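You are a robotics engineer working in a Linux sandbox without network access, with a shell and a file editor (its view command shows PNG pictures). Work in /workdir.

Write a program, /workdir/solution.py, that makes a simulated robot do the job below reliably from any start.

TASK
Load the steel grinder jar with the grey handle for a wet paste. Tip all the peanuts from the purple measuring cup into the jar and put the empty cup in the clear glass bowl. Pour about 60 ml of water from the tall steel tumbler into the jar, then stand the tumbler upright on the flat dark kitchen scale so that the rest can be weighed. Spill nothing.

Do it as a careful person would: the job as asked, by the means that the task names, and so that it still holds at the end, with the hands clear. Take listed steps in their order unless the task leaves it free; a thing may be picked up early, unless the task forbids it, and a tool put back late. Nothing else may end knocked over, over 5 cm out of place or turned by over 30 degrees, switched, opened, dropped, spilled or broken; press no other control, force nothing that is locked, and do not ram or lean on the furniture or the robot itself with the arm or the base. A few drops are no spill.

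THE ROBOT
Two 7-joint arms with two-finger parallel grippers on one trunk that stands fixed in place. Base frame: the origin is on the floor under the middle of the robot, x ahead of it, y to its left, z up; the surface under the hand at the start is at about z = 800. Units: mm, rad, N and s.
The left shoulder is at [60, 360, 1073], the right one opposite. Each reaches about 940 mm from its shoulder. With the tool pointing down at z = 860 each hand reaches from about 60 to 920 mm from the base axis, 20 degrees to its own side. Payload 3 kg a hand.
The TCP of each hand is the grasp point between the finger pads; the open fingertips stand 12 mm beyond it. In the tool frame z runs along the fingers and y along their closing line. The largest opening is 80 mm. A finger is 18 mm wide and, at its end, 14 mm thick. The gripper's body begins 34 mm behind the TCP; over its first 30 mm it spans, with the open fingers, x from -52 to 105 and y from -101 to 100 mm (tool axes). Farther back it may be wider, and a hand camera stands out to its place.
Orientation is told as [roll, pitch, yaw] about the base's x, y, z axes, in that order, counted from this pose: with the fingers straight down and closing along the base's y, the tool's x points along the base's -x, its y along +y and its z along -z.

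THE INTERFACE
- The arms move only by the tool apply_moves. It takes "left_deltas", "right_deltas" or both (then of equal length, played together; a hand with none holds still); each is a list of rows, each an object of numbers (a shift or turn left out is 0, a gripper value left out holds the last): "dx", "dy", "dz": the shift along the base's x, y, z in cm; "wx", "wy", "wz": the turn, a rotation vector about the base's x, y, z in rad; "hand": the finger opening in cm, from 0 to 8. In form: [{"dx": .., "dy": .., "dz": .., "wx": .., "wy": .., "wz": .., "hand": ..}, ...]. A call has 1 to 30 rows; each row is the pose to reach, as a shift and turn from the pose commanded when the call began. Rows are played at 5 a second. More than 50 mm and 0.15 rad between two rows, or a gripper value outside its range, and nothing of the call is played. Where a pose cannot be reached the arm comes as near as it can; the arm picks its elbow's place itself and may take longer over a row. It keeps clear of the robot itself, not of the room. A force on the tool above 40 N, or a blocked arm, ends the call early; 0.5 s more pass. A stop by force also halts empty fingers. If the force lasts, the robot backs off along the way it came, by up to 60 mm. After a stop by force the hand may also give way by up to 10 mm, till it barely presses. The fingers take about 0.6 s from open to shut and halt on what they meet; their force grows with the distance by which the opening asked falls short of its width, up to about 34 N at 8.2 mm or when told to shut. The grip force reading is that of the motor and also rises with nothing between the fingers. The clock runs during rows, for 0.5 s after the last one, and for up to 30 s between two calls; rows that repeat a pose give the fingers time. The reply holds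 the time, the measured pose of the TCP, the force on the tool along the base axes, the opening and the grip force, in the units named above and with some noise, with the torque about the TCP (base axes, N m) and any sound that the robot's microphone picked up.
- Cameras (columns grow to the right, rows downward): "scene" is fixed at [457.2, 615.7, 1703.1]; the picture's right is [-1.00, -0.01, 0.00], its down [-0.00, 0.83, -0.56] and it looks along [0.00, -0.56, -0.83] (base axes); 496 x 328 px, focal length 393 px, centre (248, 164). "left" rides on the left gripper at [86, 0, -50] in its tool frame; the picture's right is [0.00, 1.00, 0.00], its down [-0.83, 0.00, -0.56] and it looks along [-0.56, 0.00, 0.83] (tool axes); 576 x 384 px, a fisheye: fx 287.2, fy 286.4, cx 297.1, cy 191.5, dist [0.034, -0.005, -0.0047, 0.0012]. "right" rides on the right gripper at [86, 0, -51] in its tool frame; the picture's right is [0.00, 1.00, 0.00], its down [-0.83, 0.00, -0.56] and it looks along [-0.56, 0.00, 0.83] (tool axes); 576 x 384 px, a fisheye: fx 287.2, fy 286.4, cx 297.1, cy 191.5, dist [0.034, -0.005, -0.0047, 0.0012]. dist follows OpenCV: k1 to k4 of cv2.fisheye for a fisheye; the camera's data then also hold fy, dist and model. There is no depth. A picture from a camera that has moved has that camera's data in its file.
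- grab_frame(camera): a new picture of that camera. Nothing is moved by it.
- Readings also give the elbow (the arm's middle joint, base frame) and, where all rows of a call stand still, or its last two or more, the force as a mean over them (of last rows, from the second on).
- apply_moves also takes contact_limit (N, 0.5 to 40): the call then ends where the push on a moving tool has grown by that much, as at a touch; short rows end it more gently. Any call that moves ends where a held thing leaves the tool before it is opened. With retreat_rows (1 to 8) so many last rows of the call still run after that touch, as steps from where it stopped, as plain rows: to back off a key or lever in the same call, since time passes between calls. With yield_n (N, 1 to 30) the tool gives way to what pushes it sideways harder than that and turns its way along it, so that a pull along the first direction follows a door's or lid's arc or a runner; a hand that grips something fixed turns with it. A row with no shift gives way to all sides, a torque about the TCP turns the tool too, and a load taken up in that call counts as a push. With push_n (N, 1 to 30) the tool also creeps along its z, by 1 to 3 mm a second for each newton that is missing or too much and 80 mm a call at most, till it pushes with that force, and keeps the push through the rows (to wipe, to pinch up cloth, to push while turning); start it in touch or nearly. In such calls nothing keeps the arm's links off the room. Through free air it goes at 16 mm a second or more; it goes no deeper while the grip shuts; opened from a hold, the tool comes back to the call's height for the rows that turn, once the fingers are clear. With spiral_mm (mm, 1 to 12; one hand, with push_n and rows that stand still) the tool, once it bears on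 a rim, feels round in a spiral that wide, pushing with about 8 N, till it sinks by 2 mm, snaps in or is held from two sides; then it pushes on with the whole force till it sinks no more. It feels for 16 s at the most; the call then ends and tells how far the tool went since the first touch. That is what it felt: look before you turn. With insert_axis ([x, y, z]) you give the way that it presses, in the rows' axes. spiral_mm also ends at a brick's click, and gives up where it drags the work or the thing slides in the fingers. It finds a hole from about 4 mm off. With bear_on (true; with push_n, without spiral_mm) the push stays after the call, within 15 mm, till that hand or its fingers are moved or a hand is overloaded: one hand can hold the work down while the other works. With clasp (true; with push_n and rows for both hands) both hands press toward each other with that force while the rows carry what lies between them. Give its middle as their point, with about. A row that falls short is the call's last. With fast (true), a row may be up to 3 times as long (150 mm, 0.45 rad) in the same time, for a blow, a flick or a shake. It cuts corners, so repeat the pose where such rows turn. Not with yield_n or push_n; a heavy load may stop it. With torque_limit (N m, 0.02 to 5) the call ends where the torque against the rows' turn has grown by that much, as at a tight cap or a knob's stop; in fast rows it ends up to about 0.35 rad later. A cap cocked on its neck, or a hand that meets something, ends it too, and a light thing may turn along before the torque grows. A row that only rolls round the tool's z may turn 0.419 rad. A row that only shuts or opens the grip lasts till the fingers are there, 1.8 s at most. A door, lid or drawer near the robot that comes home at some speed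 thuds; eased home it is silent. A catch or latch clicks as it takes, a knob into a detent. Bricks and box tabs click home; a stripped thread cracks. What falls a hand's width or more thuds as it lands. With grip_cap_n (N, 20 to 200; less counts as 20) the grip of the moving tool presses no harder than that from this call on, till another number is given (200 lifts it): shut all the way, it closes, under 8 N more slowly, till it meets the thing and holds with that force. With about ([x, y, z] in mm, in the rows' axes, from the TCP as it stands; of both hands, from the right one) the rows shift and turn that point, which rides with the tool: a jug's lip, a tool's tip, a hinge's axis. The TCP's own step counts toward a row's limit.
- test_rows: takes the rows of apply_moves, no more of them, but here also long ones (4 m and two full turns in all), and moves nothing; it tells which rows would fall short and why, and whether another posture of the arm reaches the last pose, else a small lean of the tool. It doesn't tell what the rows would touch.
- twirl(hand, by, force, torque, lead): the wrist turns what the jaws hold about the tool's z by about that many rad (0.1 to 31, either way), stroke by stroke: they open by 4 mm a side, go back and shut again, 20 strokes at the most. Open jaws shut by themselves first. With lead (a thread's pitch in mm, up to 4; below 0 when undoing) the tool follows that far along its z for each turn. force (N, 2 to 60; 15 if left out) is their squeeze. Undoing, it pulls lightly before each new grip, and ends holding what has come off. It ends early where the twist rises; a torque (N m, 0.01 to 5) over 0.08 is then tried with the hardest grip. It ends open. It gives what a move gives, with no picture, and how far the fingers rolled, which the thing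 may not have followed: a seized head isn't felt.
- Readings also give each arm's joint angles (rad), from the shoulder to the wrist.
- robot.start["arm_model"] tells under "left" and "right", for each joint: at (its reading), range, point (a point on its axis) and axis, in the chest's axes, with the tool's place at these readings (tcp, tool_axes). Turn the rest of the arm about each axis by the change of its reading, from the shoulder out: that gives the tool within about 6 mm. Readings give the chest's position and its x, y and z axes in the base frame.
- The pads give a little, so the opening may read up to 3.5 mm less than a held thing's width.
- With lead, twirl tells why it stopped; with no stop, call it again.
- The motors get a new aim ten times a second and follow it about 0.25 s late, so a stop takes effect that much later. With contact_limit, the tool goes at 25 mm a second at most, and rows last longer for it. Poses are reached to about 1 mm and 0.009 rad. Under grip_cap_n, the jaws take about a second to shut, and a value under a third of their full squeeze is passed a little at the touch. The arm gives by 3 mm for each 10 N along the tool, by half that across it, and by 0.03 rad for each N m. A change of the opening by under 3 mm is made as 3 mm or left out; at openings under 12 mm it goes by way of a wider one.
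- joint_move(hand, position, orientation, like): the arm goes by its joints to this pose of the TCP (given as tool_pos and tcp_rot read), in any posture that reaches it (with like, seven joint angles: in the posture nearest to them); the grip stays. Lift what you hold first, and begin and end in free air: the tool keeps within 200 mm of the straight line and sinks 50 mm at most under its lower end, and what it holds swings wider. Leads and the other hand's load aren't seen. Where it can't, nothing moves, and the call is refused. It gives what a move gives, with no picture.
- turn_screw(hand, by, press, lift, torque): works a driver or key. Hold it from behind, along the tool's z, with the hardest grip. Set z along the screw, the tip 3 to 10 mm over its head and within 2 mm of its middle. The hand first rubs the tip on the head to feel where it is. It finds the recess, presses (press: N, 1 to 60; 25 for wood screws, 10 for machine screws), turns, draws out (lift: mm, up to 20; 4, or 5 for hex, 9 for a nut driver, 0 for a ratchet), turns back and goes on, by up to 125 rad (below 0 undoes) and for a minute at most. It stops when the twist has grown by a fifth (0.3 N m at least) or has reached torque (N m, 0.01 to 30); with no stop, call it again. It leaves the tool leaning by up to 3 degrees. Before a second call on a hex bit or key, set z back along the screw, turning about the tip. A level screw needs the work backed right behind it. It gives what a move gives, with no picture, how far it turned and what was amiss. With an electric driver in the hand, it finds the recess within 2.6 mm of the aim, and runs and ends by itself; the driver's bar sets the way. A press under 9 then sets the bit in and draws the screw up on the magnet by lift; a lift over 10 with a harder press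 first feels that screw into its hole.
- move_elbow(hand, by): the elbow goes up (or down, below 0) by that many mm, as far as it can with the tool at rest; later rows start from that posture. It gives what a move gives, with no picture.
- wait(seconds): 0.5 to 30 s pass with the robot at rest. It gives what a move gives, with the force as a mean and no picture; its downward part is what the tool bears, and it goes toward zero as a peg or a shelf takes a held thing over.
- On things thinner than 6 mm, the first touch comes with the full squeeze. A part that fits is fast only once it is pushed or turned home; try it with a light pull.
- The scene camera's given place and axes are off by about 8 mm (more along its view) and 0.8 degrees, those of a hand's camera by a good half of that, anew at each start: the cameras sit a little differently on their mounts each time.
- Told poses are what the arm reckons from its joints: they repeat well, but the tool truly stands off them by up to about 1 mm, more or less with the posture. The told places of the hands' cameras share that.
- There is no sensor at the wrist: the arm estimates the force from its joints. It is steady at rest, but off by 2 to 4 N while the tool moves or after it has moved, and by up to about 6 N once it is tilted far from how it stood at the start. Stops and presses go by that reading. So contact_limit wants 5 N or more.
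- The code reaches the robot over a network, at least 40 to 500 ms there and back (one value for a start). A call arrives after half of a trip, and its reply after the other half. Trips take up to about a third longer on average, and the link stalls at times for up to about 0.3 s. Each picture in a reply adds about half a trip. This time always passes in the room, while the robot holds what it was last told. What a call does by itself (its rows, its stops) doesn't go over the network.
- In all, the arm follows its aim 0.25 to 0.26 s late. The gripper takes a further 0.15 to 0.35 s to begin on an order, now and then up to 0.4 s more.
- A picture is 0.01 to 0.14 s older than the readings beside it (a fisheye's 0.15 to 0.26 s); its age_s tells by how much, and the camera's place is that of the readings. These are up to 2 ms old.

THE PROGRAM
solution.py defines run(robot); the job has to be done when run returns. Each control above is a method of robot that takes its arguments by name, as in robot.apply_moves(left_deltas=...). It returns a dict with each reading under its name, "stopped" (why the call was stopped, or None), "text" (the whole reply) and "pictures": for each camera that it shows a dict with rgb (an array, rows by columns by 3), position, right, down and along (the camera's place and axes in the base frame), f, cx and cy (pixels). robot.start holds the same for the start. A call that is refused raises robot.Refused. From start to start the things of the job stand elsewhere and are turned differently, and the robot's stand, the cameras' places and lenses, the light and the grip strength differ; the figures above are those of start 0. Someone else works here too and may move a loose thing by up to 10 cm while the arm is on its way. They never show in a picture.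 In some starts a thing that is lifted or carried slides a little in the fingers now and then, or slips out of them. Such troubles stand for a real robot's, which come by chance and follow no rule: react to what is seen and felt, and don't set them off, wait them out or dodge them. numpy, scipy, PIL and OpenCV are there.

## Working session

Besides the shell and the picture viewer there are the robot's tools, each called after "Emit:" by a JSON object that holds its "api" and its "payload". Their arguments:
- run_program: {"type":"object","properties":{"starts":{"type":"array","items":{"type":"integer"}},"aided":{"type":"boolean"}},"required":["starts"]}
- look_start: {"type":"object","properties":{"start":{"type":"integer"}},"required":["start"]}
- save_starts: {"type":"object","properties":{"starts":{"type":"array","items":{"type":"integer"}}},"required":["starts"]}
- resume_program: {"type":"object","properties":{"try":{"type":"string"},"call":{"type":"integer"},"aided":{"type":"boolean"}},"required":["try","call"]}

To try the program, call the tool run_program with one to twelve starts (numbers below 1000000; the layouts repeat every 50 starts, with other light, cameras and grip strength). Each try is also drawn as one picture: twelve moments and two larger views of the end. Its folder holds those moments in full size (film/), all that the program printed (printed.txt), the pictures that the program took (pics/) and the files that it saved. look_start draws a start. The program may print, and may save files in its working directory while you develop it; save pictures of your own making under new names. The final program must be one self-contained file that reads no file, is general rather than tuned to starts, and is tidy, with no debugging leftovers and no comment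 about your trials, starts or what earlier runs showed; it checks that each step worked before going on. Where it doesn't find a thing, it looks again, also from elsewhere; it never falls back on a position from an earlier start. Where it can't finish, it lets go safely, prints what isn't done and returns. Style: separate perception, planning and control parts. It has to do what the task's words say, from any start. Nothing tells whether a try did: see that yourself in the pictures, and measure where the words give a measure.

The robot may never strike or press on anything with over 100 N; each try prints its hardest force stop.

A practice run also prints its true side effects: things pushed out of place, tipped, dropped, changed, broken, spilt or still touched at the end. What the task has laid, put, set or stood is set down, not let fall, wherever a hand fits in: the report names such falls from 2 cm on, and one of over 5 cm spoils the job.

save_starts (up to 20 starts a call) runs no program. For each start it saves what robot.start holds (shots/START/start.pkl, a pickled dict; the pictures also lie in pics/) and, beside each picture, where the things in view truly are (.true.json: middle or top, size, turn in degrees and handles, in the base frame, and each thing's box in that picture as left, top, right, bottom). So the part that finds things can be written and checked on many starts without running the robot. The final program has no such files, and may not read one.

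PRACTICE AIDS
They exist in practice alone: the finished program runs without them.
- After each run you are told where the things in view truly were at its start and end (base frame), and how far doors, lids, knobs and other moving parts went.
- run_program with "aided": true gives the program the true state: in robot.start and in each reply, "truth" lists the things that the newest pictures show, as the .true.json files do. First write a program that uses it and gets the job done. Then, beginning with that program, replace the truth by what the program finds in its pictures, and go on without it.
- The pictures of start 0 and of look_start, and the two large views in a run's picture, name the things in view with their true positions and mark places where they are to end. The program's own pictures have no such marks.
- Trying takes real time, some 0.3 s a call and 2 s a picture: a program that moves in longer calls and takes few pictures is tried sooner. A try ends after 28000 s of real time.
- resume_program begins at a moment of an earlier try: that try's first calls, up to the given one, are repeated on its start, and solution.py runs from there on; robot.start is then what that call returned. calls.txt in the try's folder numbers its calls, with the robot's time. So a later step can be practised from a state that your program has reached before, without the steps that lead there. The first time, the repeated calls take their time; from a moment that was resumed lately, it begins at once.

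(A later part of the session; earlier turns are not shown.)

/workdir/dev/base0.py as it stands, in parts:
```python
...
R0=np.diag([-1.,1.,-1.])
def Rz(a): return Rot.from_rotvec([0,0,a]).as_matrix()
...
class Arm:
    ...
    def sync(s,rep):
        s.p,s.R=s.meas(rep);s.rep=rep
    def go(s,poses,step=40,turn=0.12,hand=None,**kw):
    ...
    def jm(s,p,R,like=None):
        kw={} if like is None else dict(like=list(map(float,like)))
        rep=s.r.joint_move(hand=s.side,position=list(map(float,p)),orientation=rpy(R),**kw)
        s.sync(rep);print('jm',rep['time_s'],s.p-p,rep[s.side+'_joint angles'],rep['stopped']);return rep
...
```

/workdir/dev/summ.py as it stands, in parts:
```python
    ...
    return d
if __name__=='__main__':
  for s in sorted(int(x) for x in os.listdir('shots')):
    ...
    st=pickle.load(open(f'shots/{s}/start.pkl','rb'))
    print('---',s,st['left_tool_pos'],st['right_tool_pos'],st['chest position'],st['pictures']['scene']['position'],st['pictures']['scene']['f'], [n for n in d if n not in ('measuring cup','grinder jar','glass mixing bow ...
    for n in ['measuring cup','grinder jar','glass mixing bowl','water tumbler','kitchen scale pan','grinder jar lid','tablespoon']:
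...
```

View /tmp/m1.png

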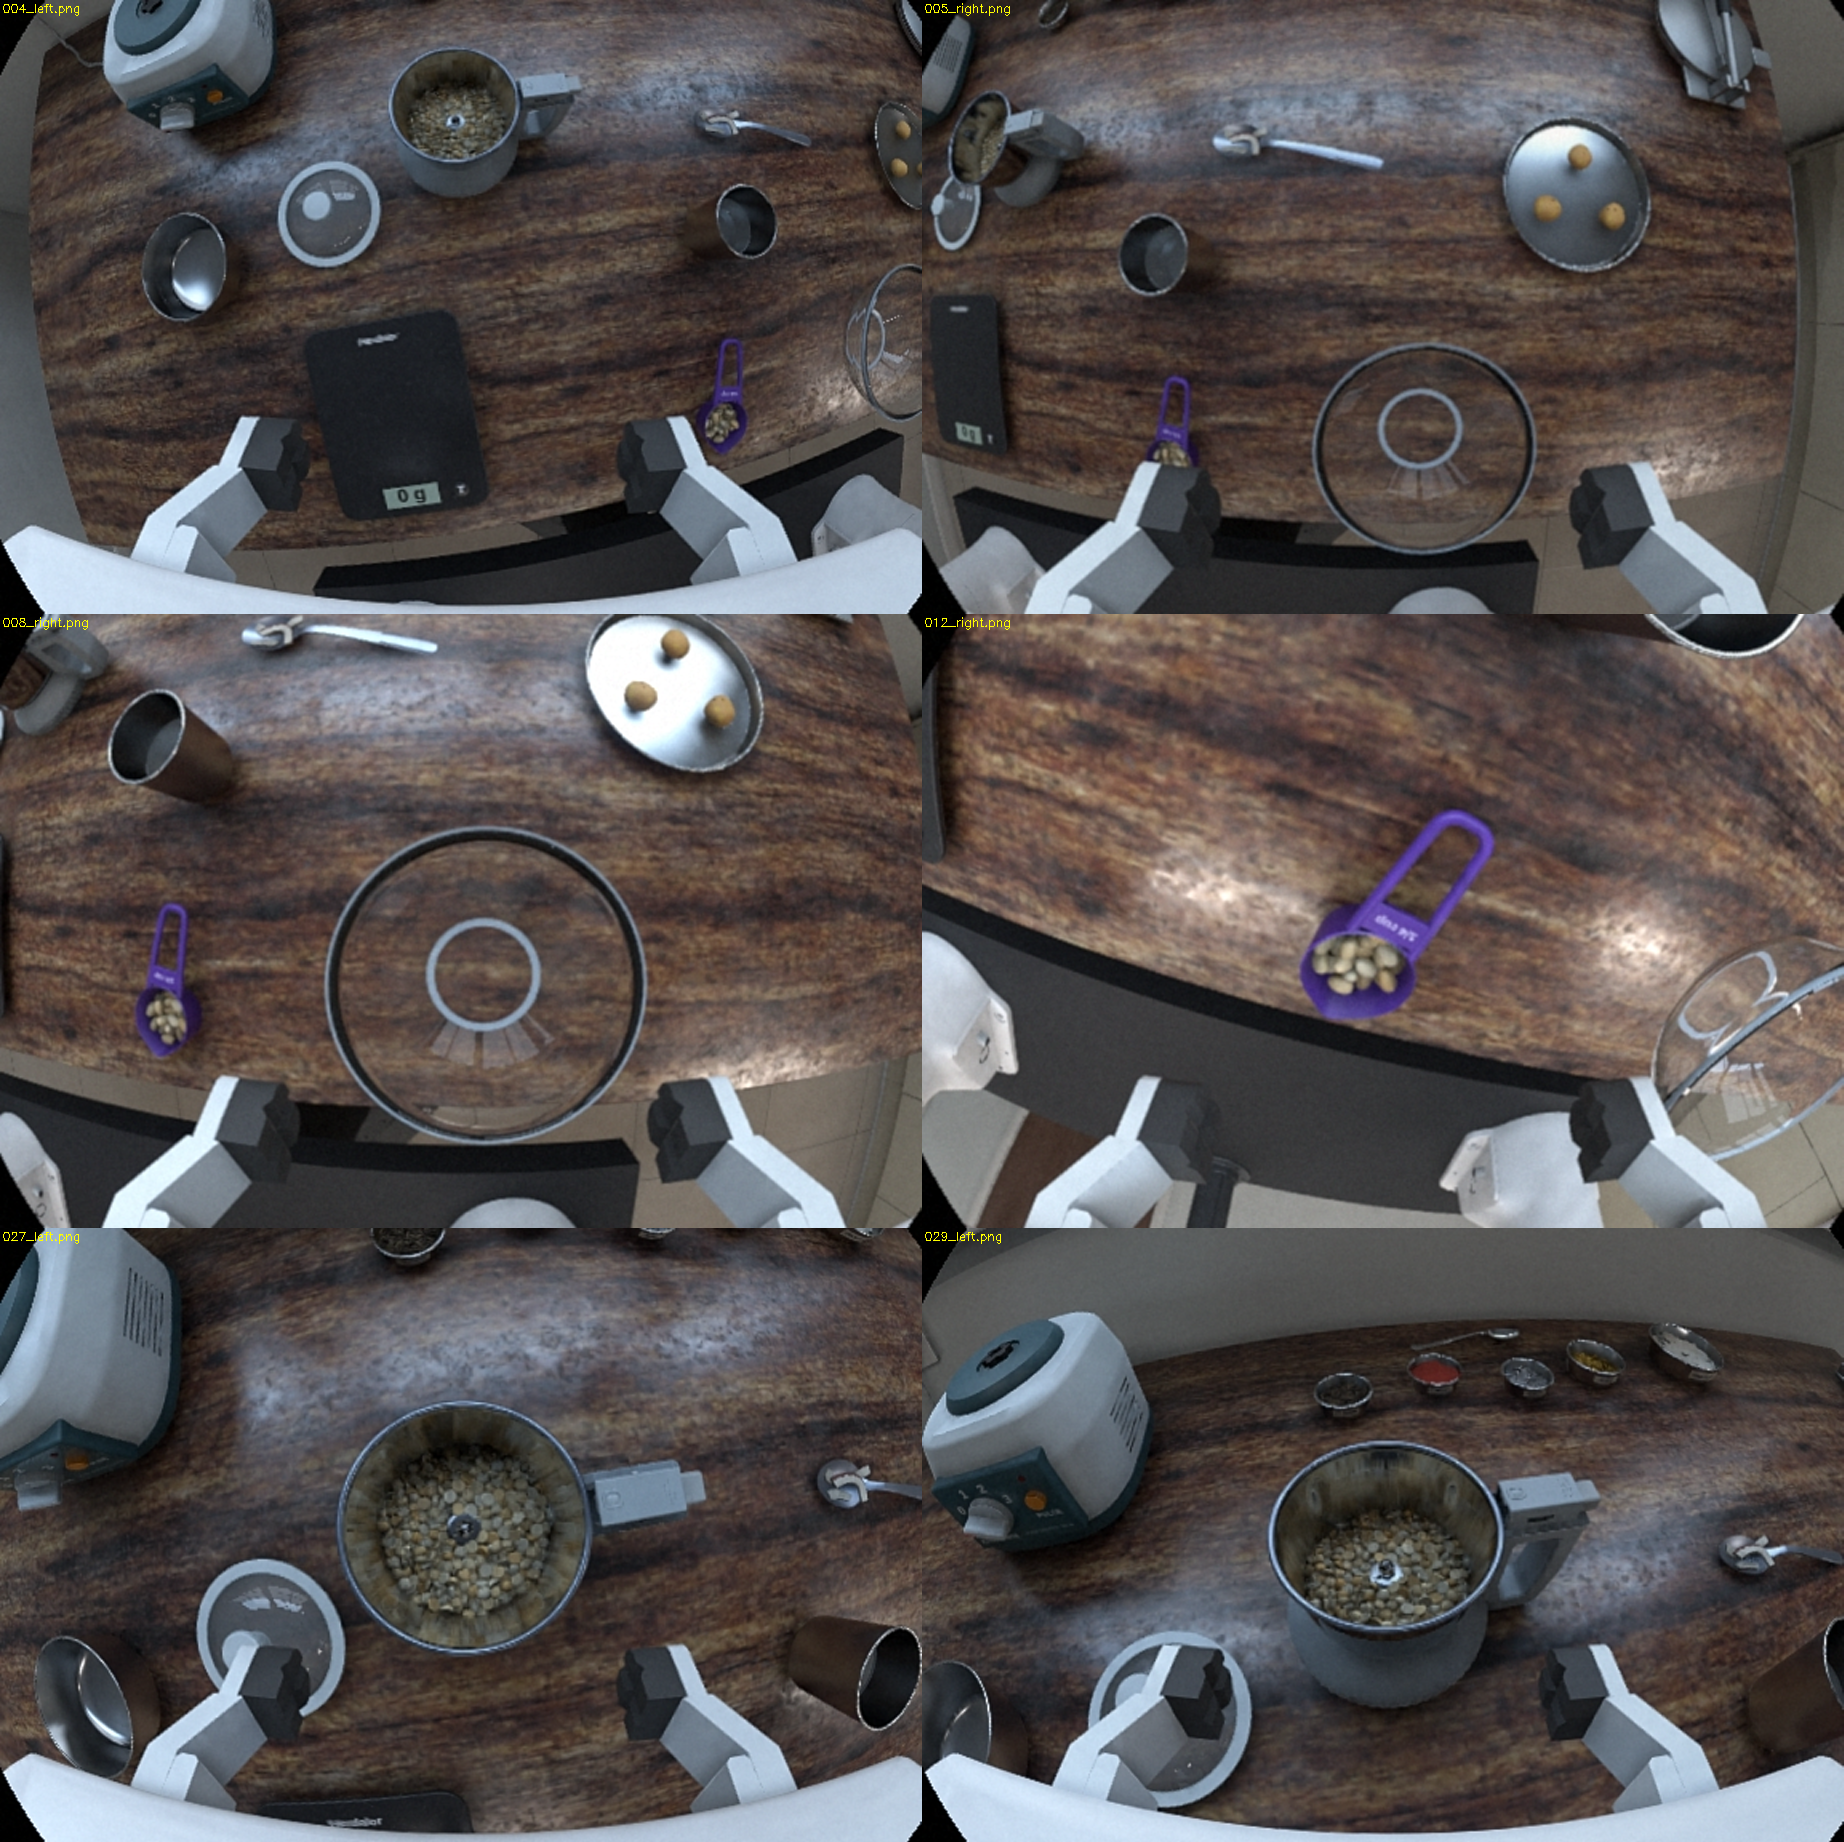

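View /tmp/m2.png

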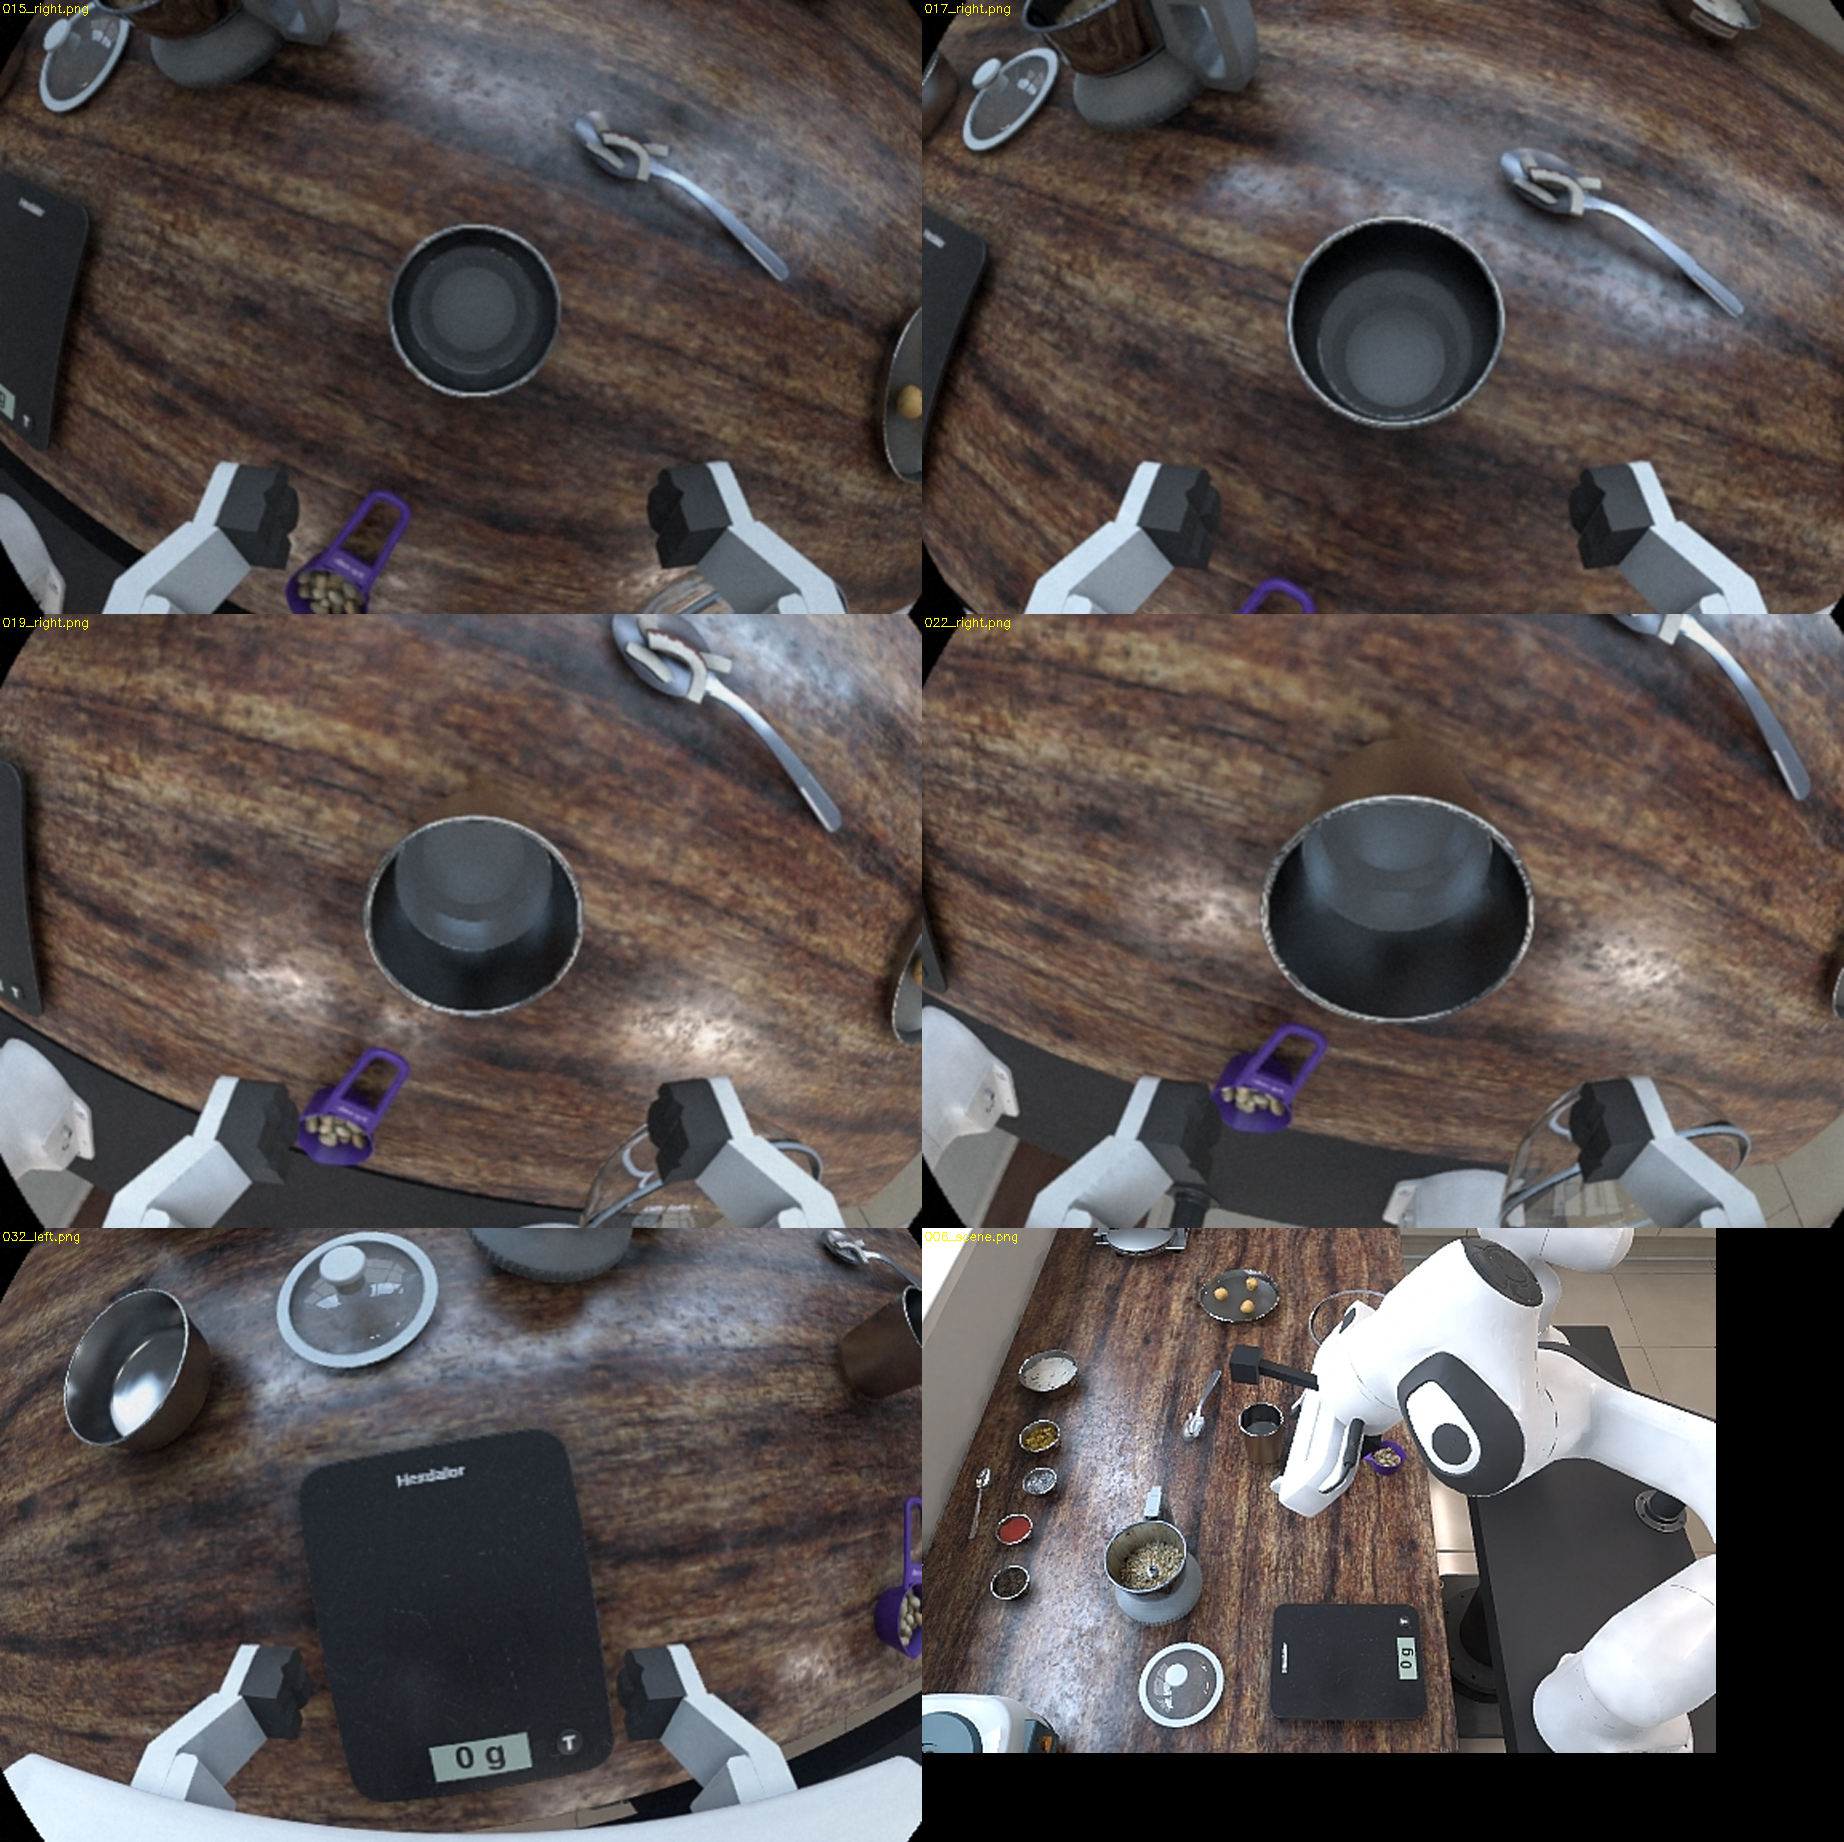

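```bash
cd /workdir; cat > dev/cal0.py <<'E'
import numpy as np,cv2,pickle,time
from scipy.spatial.transform import Rotation as Rot
from scipy.optimize import least_squares
class View:
    def __init__(s,p,fix=np.zeros(6)):
        s.rgb=np.ascontiguousarray(p['rgb']);s.p=p
        A=np.array([p['right'],p['down'],p['along']],float).T
        u,_,vt=np.linalg.svd(A);s.A0=u@vt;s.c0=np.array(p['position'],float)
        s.f=np.array([p['f'],p.get('fy',p['f'])]);s.pp=np.array([p['cx'],p['cy']]);s.k=p.get('dist')
        s.set(fix)
    def set(s,fix):
        s.c=s.c0+s.A0@fix[:3];s.A=s.A0@Rot.from_rotvec(fix[3:6]).as_matrix()
        s.fs=1+(fix[6] if len(fix)>6 else 0); s.dp=fix[7:9] if len(fix)>7 else 0
    def proj(s,P):
        q=(P-s.c)@s.A
        if s.k is None: return q[...,:2]/q[...,2:]*s.f+s.pp
        r=np.hypot(q[...,0],q[...,1])+1e-9;t=np.arctan2(r,q[...,2]);t2=t*t;k=s.k
        td=t*(1+t2*(k[0]+t2*(k[1]+t2*(k[2]+t2*k[3]))))
        return q[...,:2]*(td/r)[...,None]*s.f*s.fs+s.pp+s.dp
    def rays(s,uv):
        m=(np.asarray(uv,float)-s.pp-s.dp)/(s.f*s.fs)
        if s.k is None: return np.concatenate([m,np.ones_like(m[...,:1])],-1)@s.A.T
        td=np.hypot(m[...,0],m[...,1])+1e-9;t=td.copy();k=s.k
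        for _ in range(5):
            t2=t*t;t=td/(1+t2*(k[0]+t2*(k[1]+t2*(k[2]+t2*k[3]))))
        return np.concatenate([m*(np.sin(t)/td)[...,None],np.cos(t)[...,None]],-1)@s.A.T
    def hit(s,uv,z):
        d=s.rays(uv);return s.c+d*((z-s.c[2])/d[...,2])[...,None]
    def top(s,z,x0,x1,y0,y1,res,img=None):
        X,Y=np.meshgrid(np.arange(x0,x1,res),np.arange(y0,y1,res),indexing='ij')
        uv=s.proj(np.stack([X,Y,np.full_like(X,z)],-1).astype(float)).astype(np.float32)
        return cv2.remap(s.rgb if img is None else img,uv[...,0],uv[...,1],cv2.INTER_CUBIC)
def feats(v):
    g=cv2.cvtColor(v.top(800,250,950,-600,600,1.25),cv2.COLOR_RGB2GRAY)
    k,d=cv2.SIFT_create(4000,contrastThreshold=0.01).detectAndCompute(g,None)
    P=np.array([[250+p.pt[1]*1.25,-600+p.pt[0]*1.25,800] for p in k]);return P,d
def patches(a,b,res=1.25):
    G=[]
    for v in (a,b):
        g=cv2.cvtColor(v.top(800,250,950,-600,600,res),cv2.COLOR_RGB2GRAY).astype(np.float32)
        m=np.zeros(v.rgb.shape[:2],np.uint8);m[4:250,20:-20]=255
        m=v.top(800,250,950,-600,600,res,m)
        g=np.log(g+10);G.append((cv2.GaussianBlur(g,(0,0),0.8)-cv2.GaussianBlur(g,(0,0),4),m))
    out=[];h=16;S=12
    for i in range(h+S,G[0][0].shape[0]-h-S,24):
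        for j in range(h+S,G[0][0].shape[1]-h-S,24):
            if G[0][1][i-h:i+h,j-h:j+h].min()<200 or G[1][1][i-h:i+h,j-h:j+h].min()<200: continue
            r=cv2.matchTemplate(G[1][0][i-h-S:i+h+S+1,j-h-S:j+h+S+1],G[0][0][i-h:i+h+1,j-h:j+h+1],cv2.TM_CCOEFF_NORMED)
            u,w=np.unravel_index(r.argmax(),r.shape)
            if r[u,w]<0.7 or min(u,w)==0 or max(u,w)==2*S: continue
            du=.5*(r[u-1,w]-r[u+1,w])/(r[u-1,w]-2*r[u,w]+r[u+1,w]);dw=.5*(r[u,w-1]-r[u,w+1])/(r[u,w-1]-2*r[u,w]+r[u,w+1])
            out.append([[250+i*res,-600+j*res,800],[250+(i+u+du-S)*res,-600+(j+w+dw-S)*res,800]])
    out=np.array(out,float).reshape(-1,2,3)
    return a.proj(out[:,0]),b.proj(out[:,1])
def calib(V,n=6,zs=1.0):
    M=[]
    for i in range(len(V)):
        for j in range(i):
            a,b=patches(V[i],V[j])
            if len(a):M.append((i,j,a,b))
    def res(x):
        for v in V:v.set(x[1:])
        return np.concatenate([(V[i].hit(a,800+x[0])-V[j].hit(b,800+x[0]))[:,:2].ravel() for i,j,a,b in M]+[[x[0]/zs]])
    r=least_squares(res,np.zeros(n+1),loss='soft_l1',f_scale=0.5,x_scale=[1,1,1,1,.003,.003,.003,.003,1,1][:n+1])
    print([len(m[2]) for m in M]);print(np.round(r.x,4),'med',np.median(abs(res(r.x))))
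    print([np.round(np.median((V[i].hit(a,800+r.x[0])-V[j].hit(b,800+r.x[0]))[:,:2],0),1).tolist() for i,j,a,b in M])
    return r.x[1:]
if __name__=='__main__':
    S=pickle.load(open('runs/002_start0/snaps.pkl','rb'))
    for cam in ('left','right'):
        V=[View(r['pictures'][c]) for t,c,r in S if c==cam]
        t=time.time();calib(V,6,100);print(time.time()-t);calib(V,9,100)
E
python3 dev/cal0.py
```

```text
[48, 57, 64, 99, 5, 3]
[-1.07140e+00 -1.25467e+01  4.79760e+00 -7.41400e+00  1.10000e-03
  8.70000e-03  2.00000e-03] med 0.5174075742495461
[[0.6, 0.4], [0.2, -0.1], [-0.3, -0.6], [-0.7, -0.3], [-1.1, 0.1], [3.6, -3.6]]
2.0198371410369873
[49, 62, 69, 100, 8, 5]
[-1.09820e+00  3.20158e+01  6.60140e+00 -6.29220e+00 -8.00000e-03
  8.90000e-03  2.80000e-03 -1.50000e-03  2.31300e-01  3.22030e+00] med 0.4255655804946059
[[0.5, 0.5], [0.1, -0.2], [-0.2, -0.5], [-0.4, -0.3], [-0.9, -0.8], [0.6, -3.6]]
[132, 133, 295, 32, 48, 49, 139, 44, 50, 1, 102, 29, 40, 119, 87, 48, 47, 12, 77, 46, 52, 43, 44, 17, 43, 22, 74]
[ 5.8380e-01 -6.6990e-01 -3.3719e+00  8.6008e+00 -9.0000e-04  9.0000e-03
 -1.2000e-03] med 0.7562168077376441
[[1.3, 1.8], [-0.3, -0.5], [-2.0, -2.0], [-0.1, 1.8], [-1.2, -0.1], [-0.1, 2.2], [0.4, -0.1], [-0.7, -2.7], [0.8, 1.1], [2.1, -2.8], [-0.3, -0.1], [-1.7, -3.0], [0.1, 0.8], [-0.8, -0.2], [0.3, -0.2], [-0.5, -2.5], [0.8, 0.6], [2.3, -2.4], [-0.0, -0.3], [0.7, 0.0], [-0.1, -0.4], [-0.9, -2.7], [0.1, 0.3], [1.0, -2.3], [-0.5, -0.4], [0.1, -0.2], [-0.6, -0.4]]
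8.079405307769775
[125, 124, 278, 27, 43, 43, 132, 44, 44, 3, 100, 40, 39, 106, 77, 39, 37, 11, 67, 40, 47, 35, 36, 17, 36, 17, 60]
[ 5.6530e-01 -2.0402e+00 -4.1278e+00  6.4263e+00 -4.2000e-03  7.8000e-03
 -2.7000e-03  7.6000e-03  9.2340e-01  1.8370e-01] med 0.8422055522178198
[[1.3, 1.3], [-0.3, -0.9], [-1.9, -2.0], [-0.1, 1.4], [-1.2, -0.0], [-0.1, 2.0], [0.3, 0.1], [-0.4, -2.0], [1.0, 1.7], [1.7, -2.4], [-0.2, 0.1], [-1.1, -2.5], [0.6, 1.6], [-0.7, -0.2], [0.5, -0.2], [-0.1, -2.1], [0.8, 1.1], [1.7, -2.5], [0.3, -0.3], [0.8, -0.0], [0.1, -0.6], [-1.0, -2.1], [0.1, 0.8], [0.6, -2.2], [-0.1, -0.5], [0.4, -0.2], [-0.3, -0.4]]
```

```bash
cd /workdir; cat dev/base0.py - > solution.py <<'E'
def run(robot):
    rng=np.random.default_rng(0);LOG=[]
    for side,sg in (('left',1),('right',-1)):
        A=Arm(robot,side);O=Arm(robot,'right' if sg>0 else 'left')
        rep=robot.wait(seconds=0.5);A.sync(rep);O.sync(rep)
        O.jm([350,-sg*600,1250],R0,like=[-.6,-.3,0,2.0,0,1.4,-.6])
        for trial in range(12):
            A.jm([520,sg*250,1150],Rz(sg*[0,-1.5,-2.6][trial%3])@R0,like=[0.1,-0.1,0.1,2.0,0,1.3,[0.2,-1.3,-2.4][trial%3]])
            for seg in range(4):
                p=np.array([rng.uniform(380,780),sg*rng.uniform(-150,350),rng.uniform(1080,1150)])
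                az=rng.uniform(-3.14,3.14);al=rng.uniform(0,1.0)
                R=Rot.from_rotvec([al*np.cos(az),al*np.sin(az),0]).as_matrix()@Rz(sg*[0,-1.5,-2.6][trial%3]+rng.uniform(-.8,.8))@R0
                p0,Ra=A.p,A.R;w=Rot.from_matrix(R@Ra.T).as_rotvec()
                for k in (.5,1):
                    q0=A.rep[side+'_joint angles'];a=(A.p,A.R);b=(p0+(p-p0)*k,Rot.from_rotvec(w*k).as_matrix()@Ra);t0=A.rep['time_s']
                    rep=A.go([b])
                    LOG.append((side,q0,a,b,rep[side+'_joint angles'],rep['time_s']-t0,[l for l in rep['text'].split('\n') if 'reach' in l]))
        pickle.dump((robot.start['arm_model'],LOG),open('log.pkl','wb'))
E
```

```text
(no output)
```

Emit:
{"api": "run_program", "payload": {"starts": [0], "aided": true}}

```text
start 0: the program ran to its end; ended at 417 s after 220 calls; force stops 0; side effects: none; picture: runs/003_start0/film.png
truly, at the start (base frame, mm): measuring cup middle [368.0, -65.0, 817.0], turned -12.0 degrees; grinder jar middle [699.0, 158.0, 856.0], turned 90.0 degrees; glass mixing bowl middle [373.0, -328.0, 844.0], turned 163.0 degrees; water tumbler middle [550.0, -82.0, 848.0], turned 16.0 degrees; kitchen scale pan top [428.0, 300.0, 818.0], turned -90.0 degrees; lid latch middle [699.0, 85.0, 904.0], slid to 0.0 (shut 0.0, open 9.0); coconut slice middle [679.0, -139.0, 811.0], turned -102.0 degrees; tablespoon middle [671.0, -195.0, 809.0], turned -101.0 degrees; coconut slice middle [690.0, -139.0, 808.0], turned -101.0 degrees; coconut slice middle [674.0, -128.0, 806.0], turned -101.0 degrees; jar spindle middle [699.0, 181.0, 831.0], turned to -0.0 degrees (shut 0.0, open 360.0); grinder jar lid middle [645.0, 335.0, 823.0], turned -90.0 degrees
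truly, at the end (base frame, mm): measuring cup middle [368.0, -65.0, 817.0], turned -12.0 degrees; grinder jar middle [699.0, 158.0, 856.0], turned 90.0 degrees; glass mixing bowl middle [373.0, -328.0, 844.0], turned 163.0 degrees; water tumbler middle [550.0, -82.0, 848.0], turned 16.0 degrees; kitchen scale pan top [428.0, 300.0, 818.0], turned -90.0 degrees; lid latch middle [699.0, 85.0, 904.0], slid to 0.0 (shut 0.0, open 9.0); coconut slice middle [674.0, -128.0, 806.0], turned -101.0 degrees; coconut slice middle [679.0, -139.0, 811.0], turned -102.0 degrees; coconut slice middle [690.0, -139.0, 808.0], turned -101.0 degrees; tablespoon middle [671.0, -195.0, 809.0], turned -101.0 degrees; jar spindle middle [699.0, 181.0, 831.0], turned to -0.0 degrees (shut 0.0, open 360.0)
truly, parts that move: lid latch slides from 0 (shut) to 9 (open) mm: 0 at the start, 0 to 0 on the way, 0 at the end; jar spindle turns from 0 (shut) to 360 (open) degrees: -0 at the start, -0 to -0 on the way, -0 at the end; kitchen scale tare button slides from 0 (shut) to 2 (open) mm: -0 at the start, -0 to -0 on the way, -0 at the end; pulse button slides from 0 (shut) to 4 (open) mm: -0 at the start, -0 to -0 on the way, -0 at the end; speed dial turns from 0 (shut) to 135 (open) degrees: 0 at the start, 0 to 0 on the way, 0 at the end; drive coupler turns from 0 (shut) to 360 (open) degrees: -0 at the start, -0 to -0 on the way, -0 at the end
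7.0 0.014 q [0.241, 1.056, 0.209, 0.417, 0.534, 1.829, -0.489] F [1.6, -0.8, -2.2] M [0.11, 0.35, 0.13] w 79.9 0.0 None
time_s: 398.0
left_tool_pos: [350.0, 600.2, 1249.6]
left_tcp_rot: [-0.002, -0.002, -0.004]
left_contact_force: [0.9, 1.0, 1.9]
left_moment: [-0.1, 0.02, -0.03]
left_width: 79.9
left_gripper_force: 0.1
left_joint angles: [-0.648, -0.559, -0.031, 2.157, -0.014, 1.543, -0.679]
left_elbow: [-19.8, 303.1, 1385.1]
right_tool_pos: [720.5, -8.5, 1116.8]
right_tcp_rot: [0.689, -0.232, 0.867]
right_contact_force: [1.6, -0.8, -2.2]
right_moment: [0.11, 0.35, 0.13]
right_width: 79.9
right_gripper_force: 0.0
right_joint angles: [0.241, 1.056, 0.209, 0.417, 0.534, 1.829, -0.489]
right_elbow: [362.1, -267.9, 1158.9]
right hand out of reach, approached as far as the arm can: row 5 (row 5: the arm is stretched; short by 5.0 mm and 0.017 rad)
right joints allow a turn about the tool's z of: [2.618, -3.142]
chest position: [0.1, 0.1, 1073.1]
chest axes: [[1.0, 0.0, 0.0], [0.0, 1.0, -0.0001], [0.0, 0.0001, 1.0]]
right t 399.9 err 1.4 0.005 q [0.271, 0.356, 0.089, 1.44, 0.206, 1.674, -0.812] F [-0.5, 0.0, -1.6] M [-0.1, 0.08, -0.06] w 79.9 0.0 None
right t 401.5 err 1.2 0.004 q [0.321, -0.072, 0.098, 1.993, -0.211, 1.607, -0.899] F [-0.6, 0.1, -0.9] M [-0.15, -0.05, 0.02] w 79.9 0.0 None
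jm 404.3 [0.  0.6 0. ] [0.283, -0.271, -0.042, 2.161, -0.014, 1.253, -2.353] None
right t 405.7 err 0.7 0.004 q [0.318, -0.337, 0.209, 2.386, -0.122, 0.679, -1.815] F [0.6, -1.8, -0.2] M [0.26, 0.2, 0.0] w 79.9 0.0 None
right t 407.1 err 0.6 0.004 q [-0.106, -0.185, 0.848, 2.274, -0.953, 0.461, -0.684] F [1.9, -1.7, 0.3] M [0.35, 0.46, 0.17] w 79.9 0.1 None
right t 408.8 err 0.6 0.002 q [-0.037, -0.016, 0.63, 2.037, -0.33, 0.85, -1.351] F [1.4, -1.4, -0.4] M [0.19, 0.26, -0.01] w 79.9 0.0 None
right t 410.4 err 0.6 0.004 q [-0.049, 0.38, 0.548, 1.449, -0.265, 1.522, -1.527] F [-0.4, -0.4, -0.8] M [-0.03, -0.07, -0.04] w 79.9 0.0 None
right t 412.0 err 1.2 0.005 q [0.124, 0.089, 0.635, 1.887, -0.487, 1.175, -0.995] F [1.8, 0.4, -0.4] M [-0.06, 0.16, 0.03] w 79.9 0.2 None
right t 413.6 err 0.3 0.007 q [0.44, 0.213, 0.759, 1.838, -0.956, 1.424, -0.344] F [2.1, -1.6, 1.3] M [0.25, 0.38, 0.1] w 79.9 0.1 None
right t 415.0 err 0.4 0.007 q [0.209, -0.122, 0.592, 2.187, -0.454, 0.843, -0.979] F [0.9, 0.1, 0.2] M [0.15, 0.22, 0.07] w 79.9 0.0 None
right t 416.4 err 0.5 0.008 q [0.215, -0.145, 0.295, 2.231, 0.112, 0.829, -1.806] F [1.6, -1.0, -1.1] M [0.08, 0.29, 0.02] w 79.9 0.1 None
```

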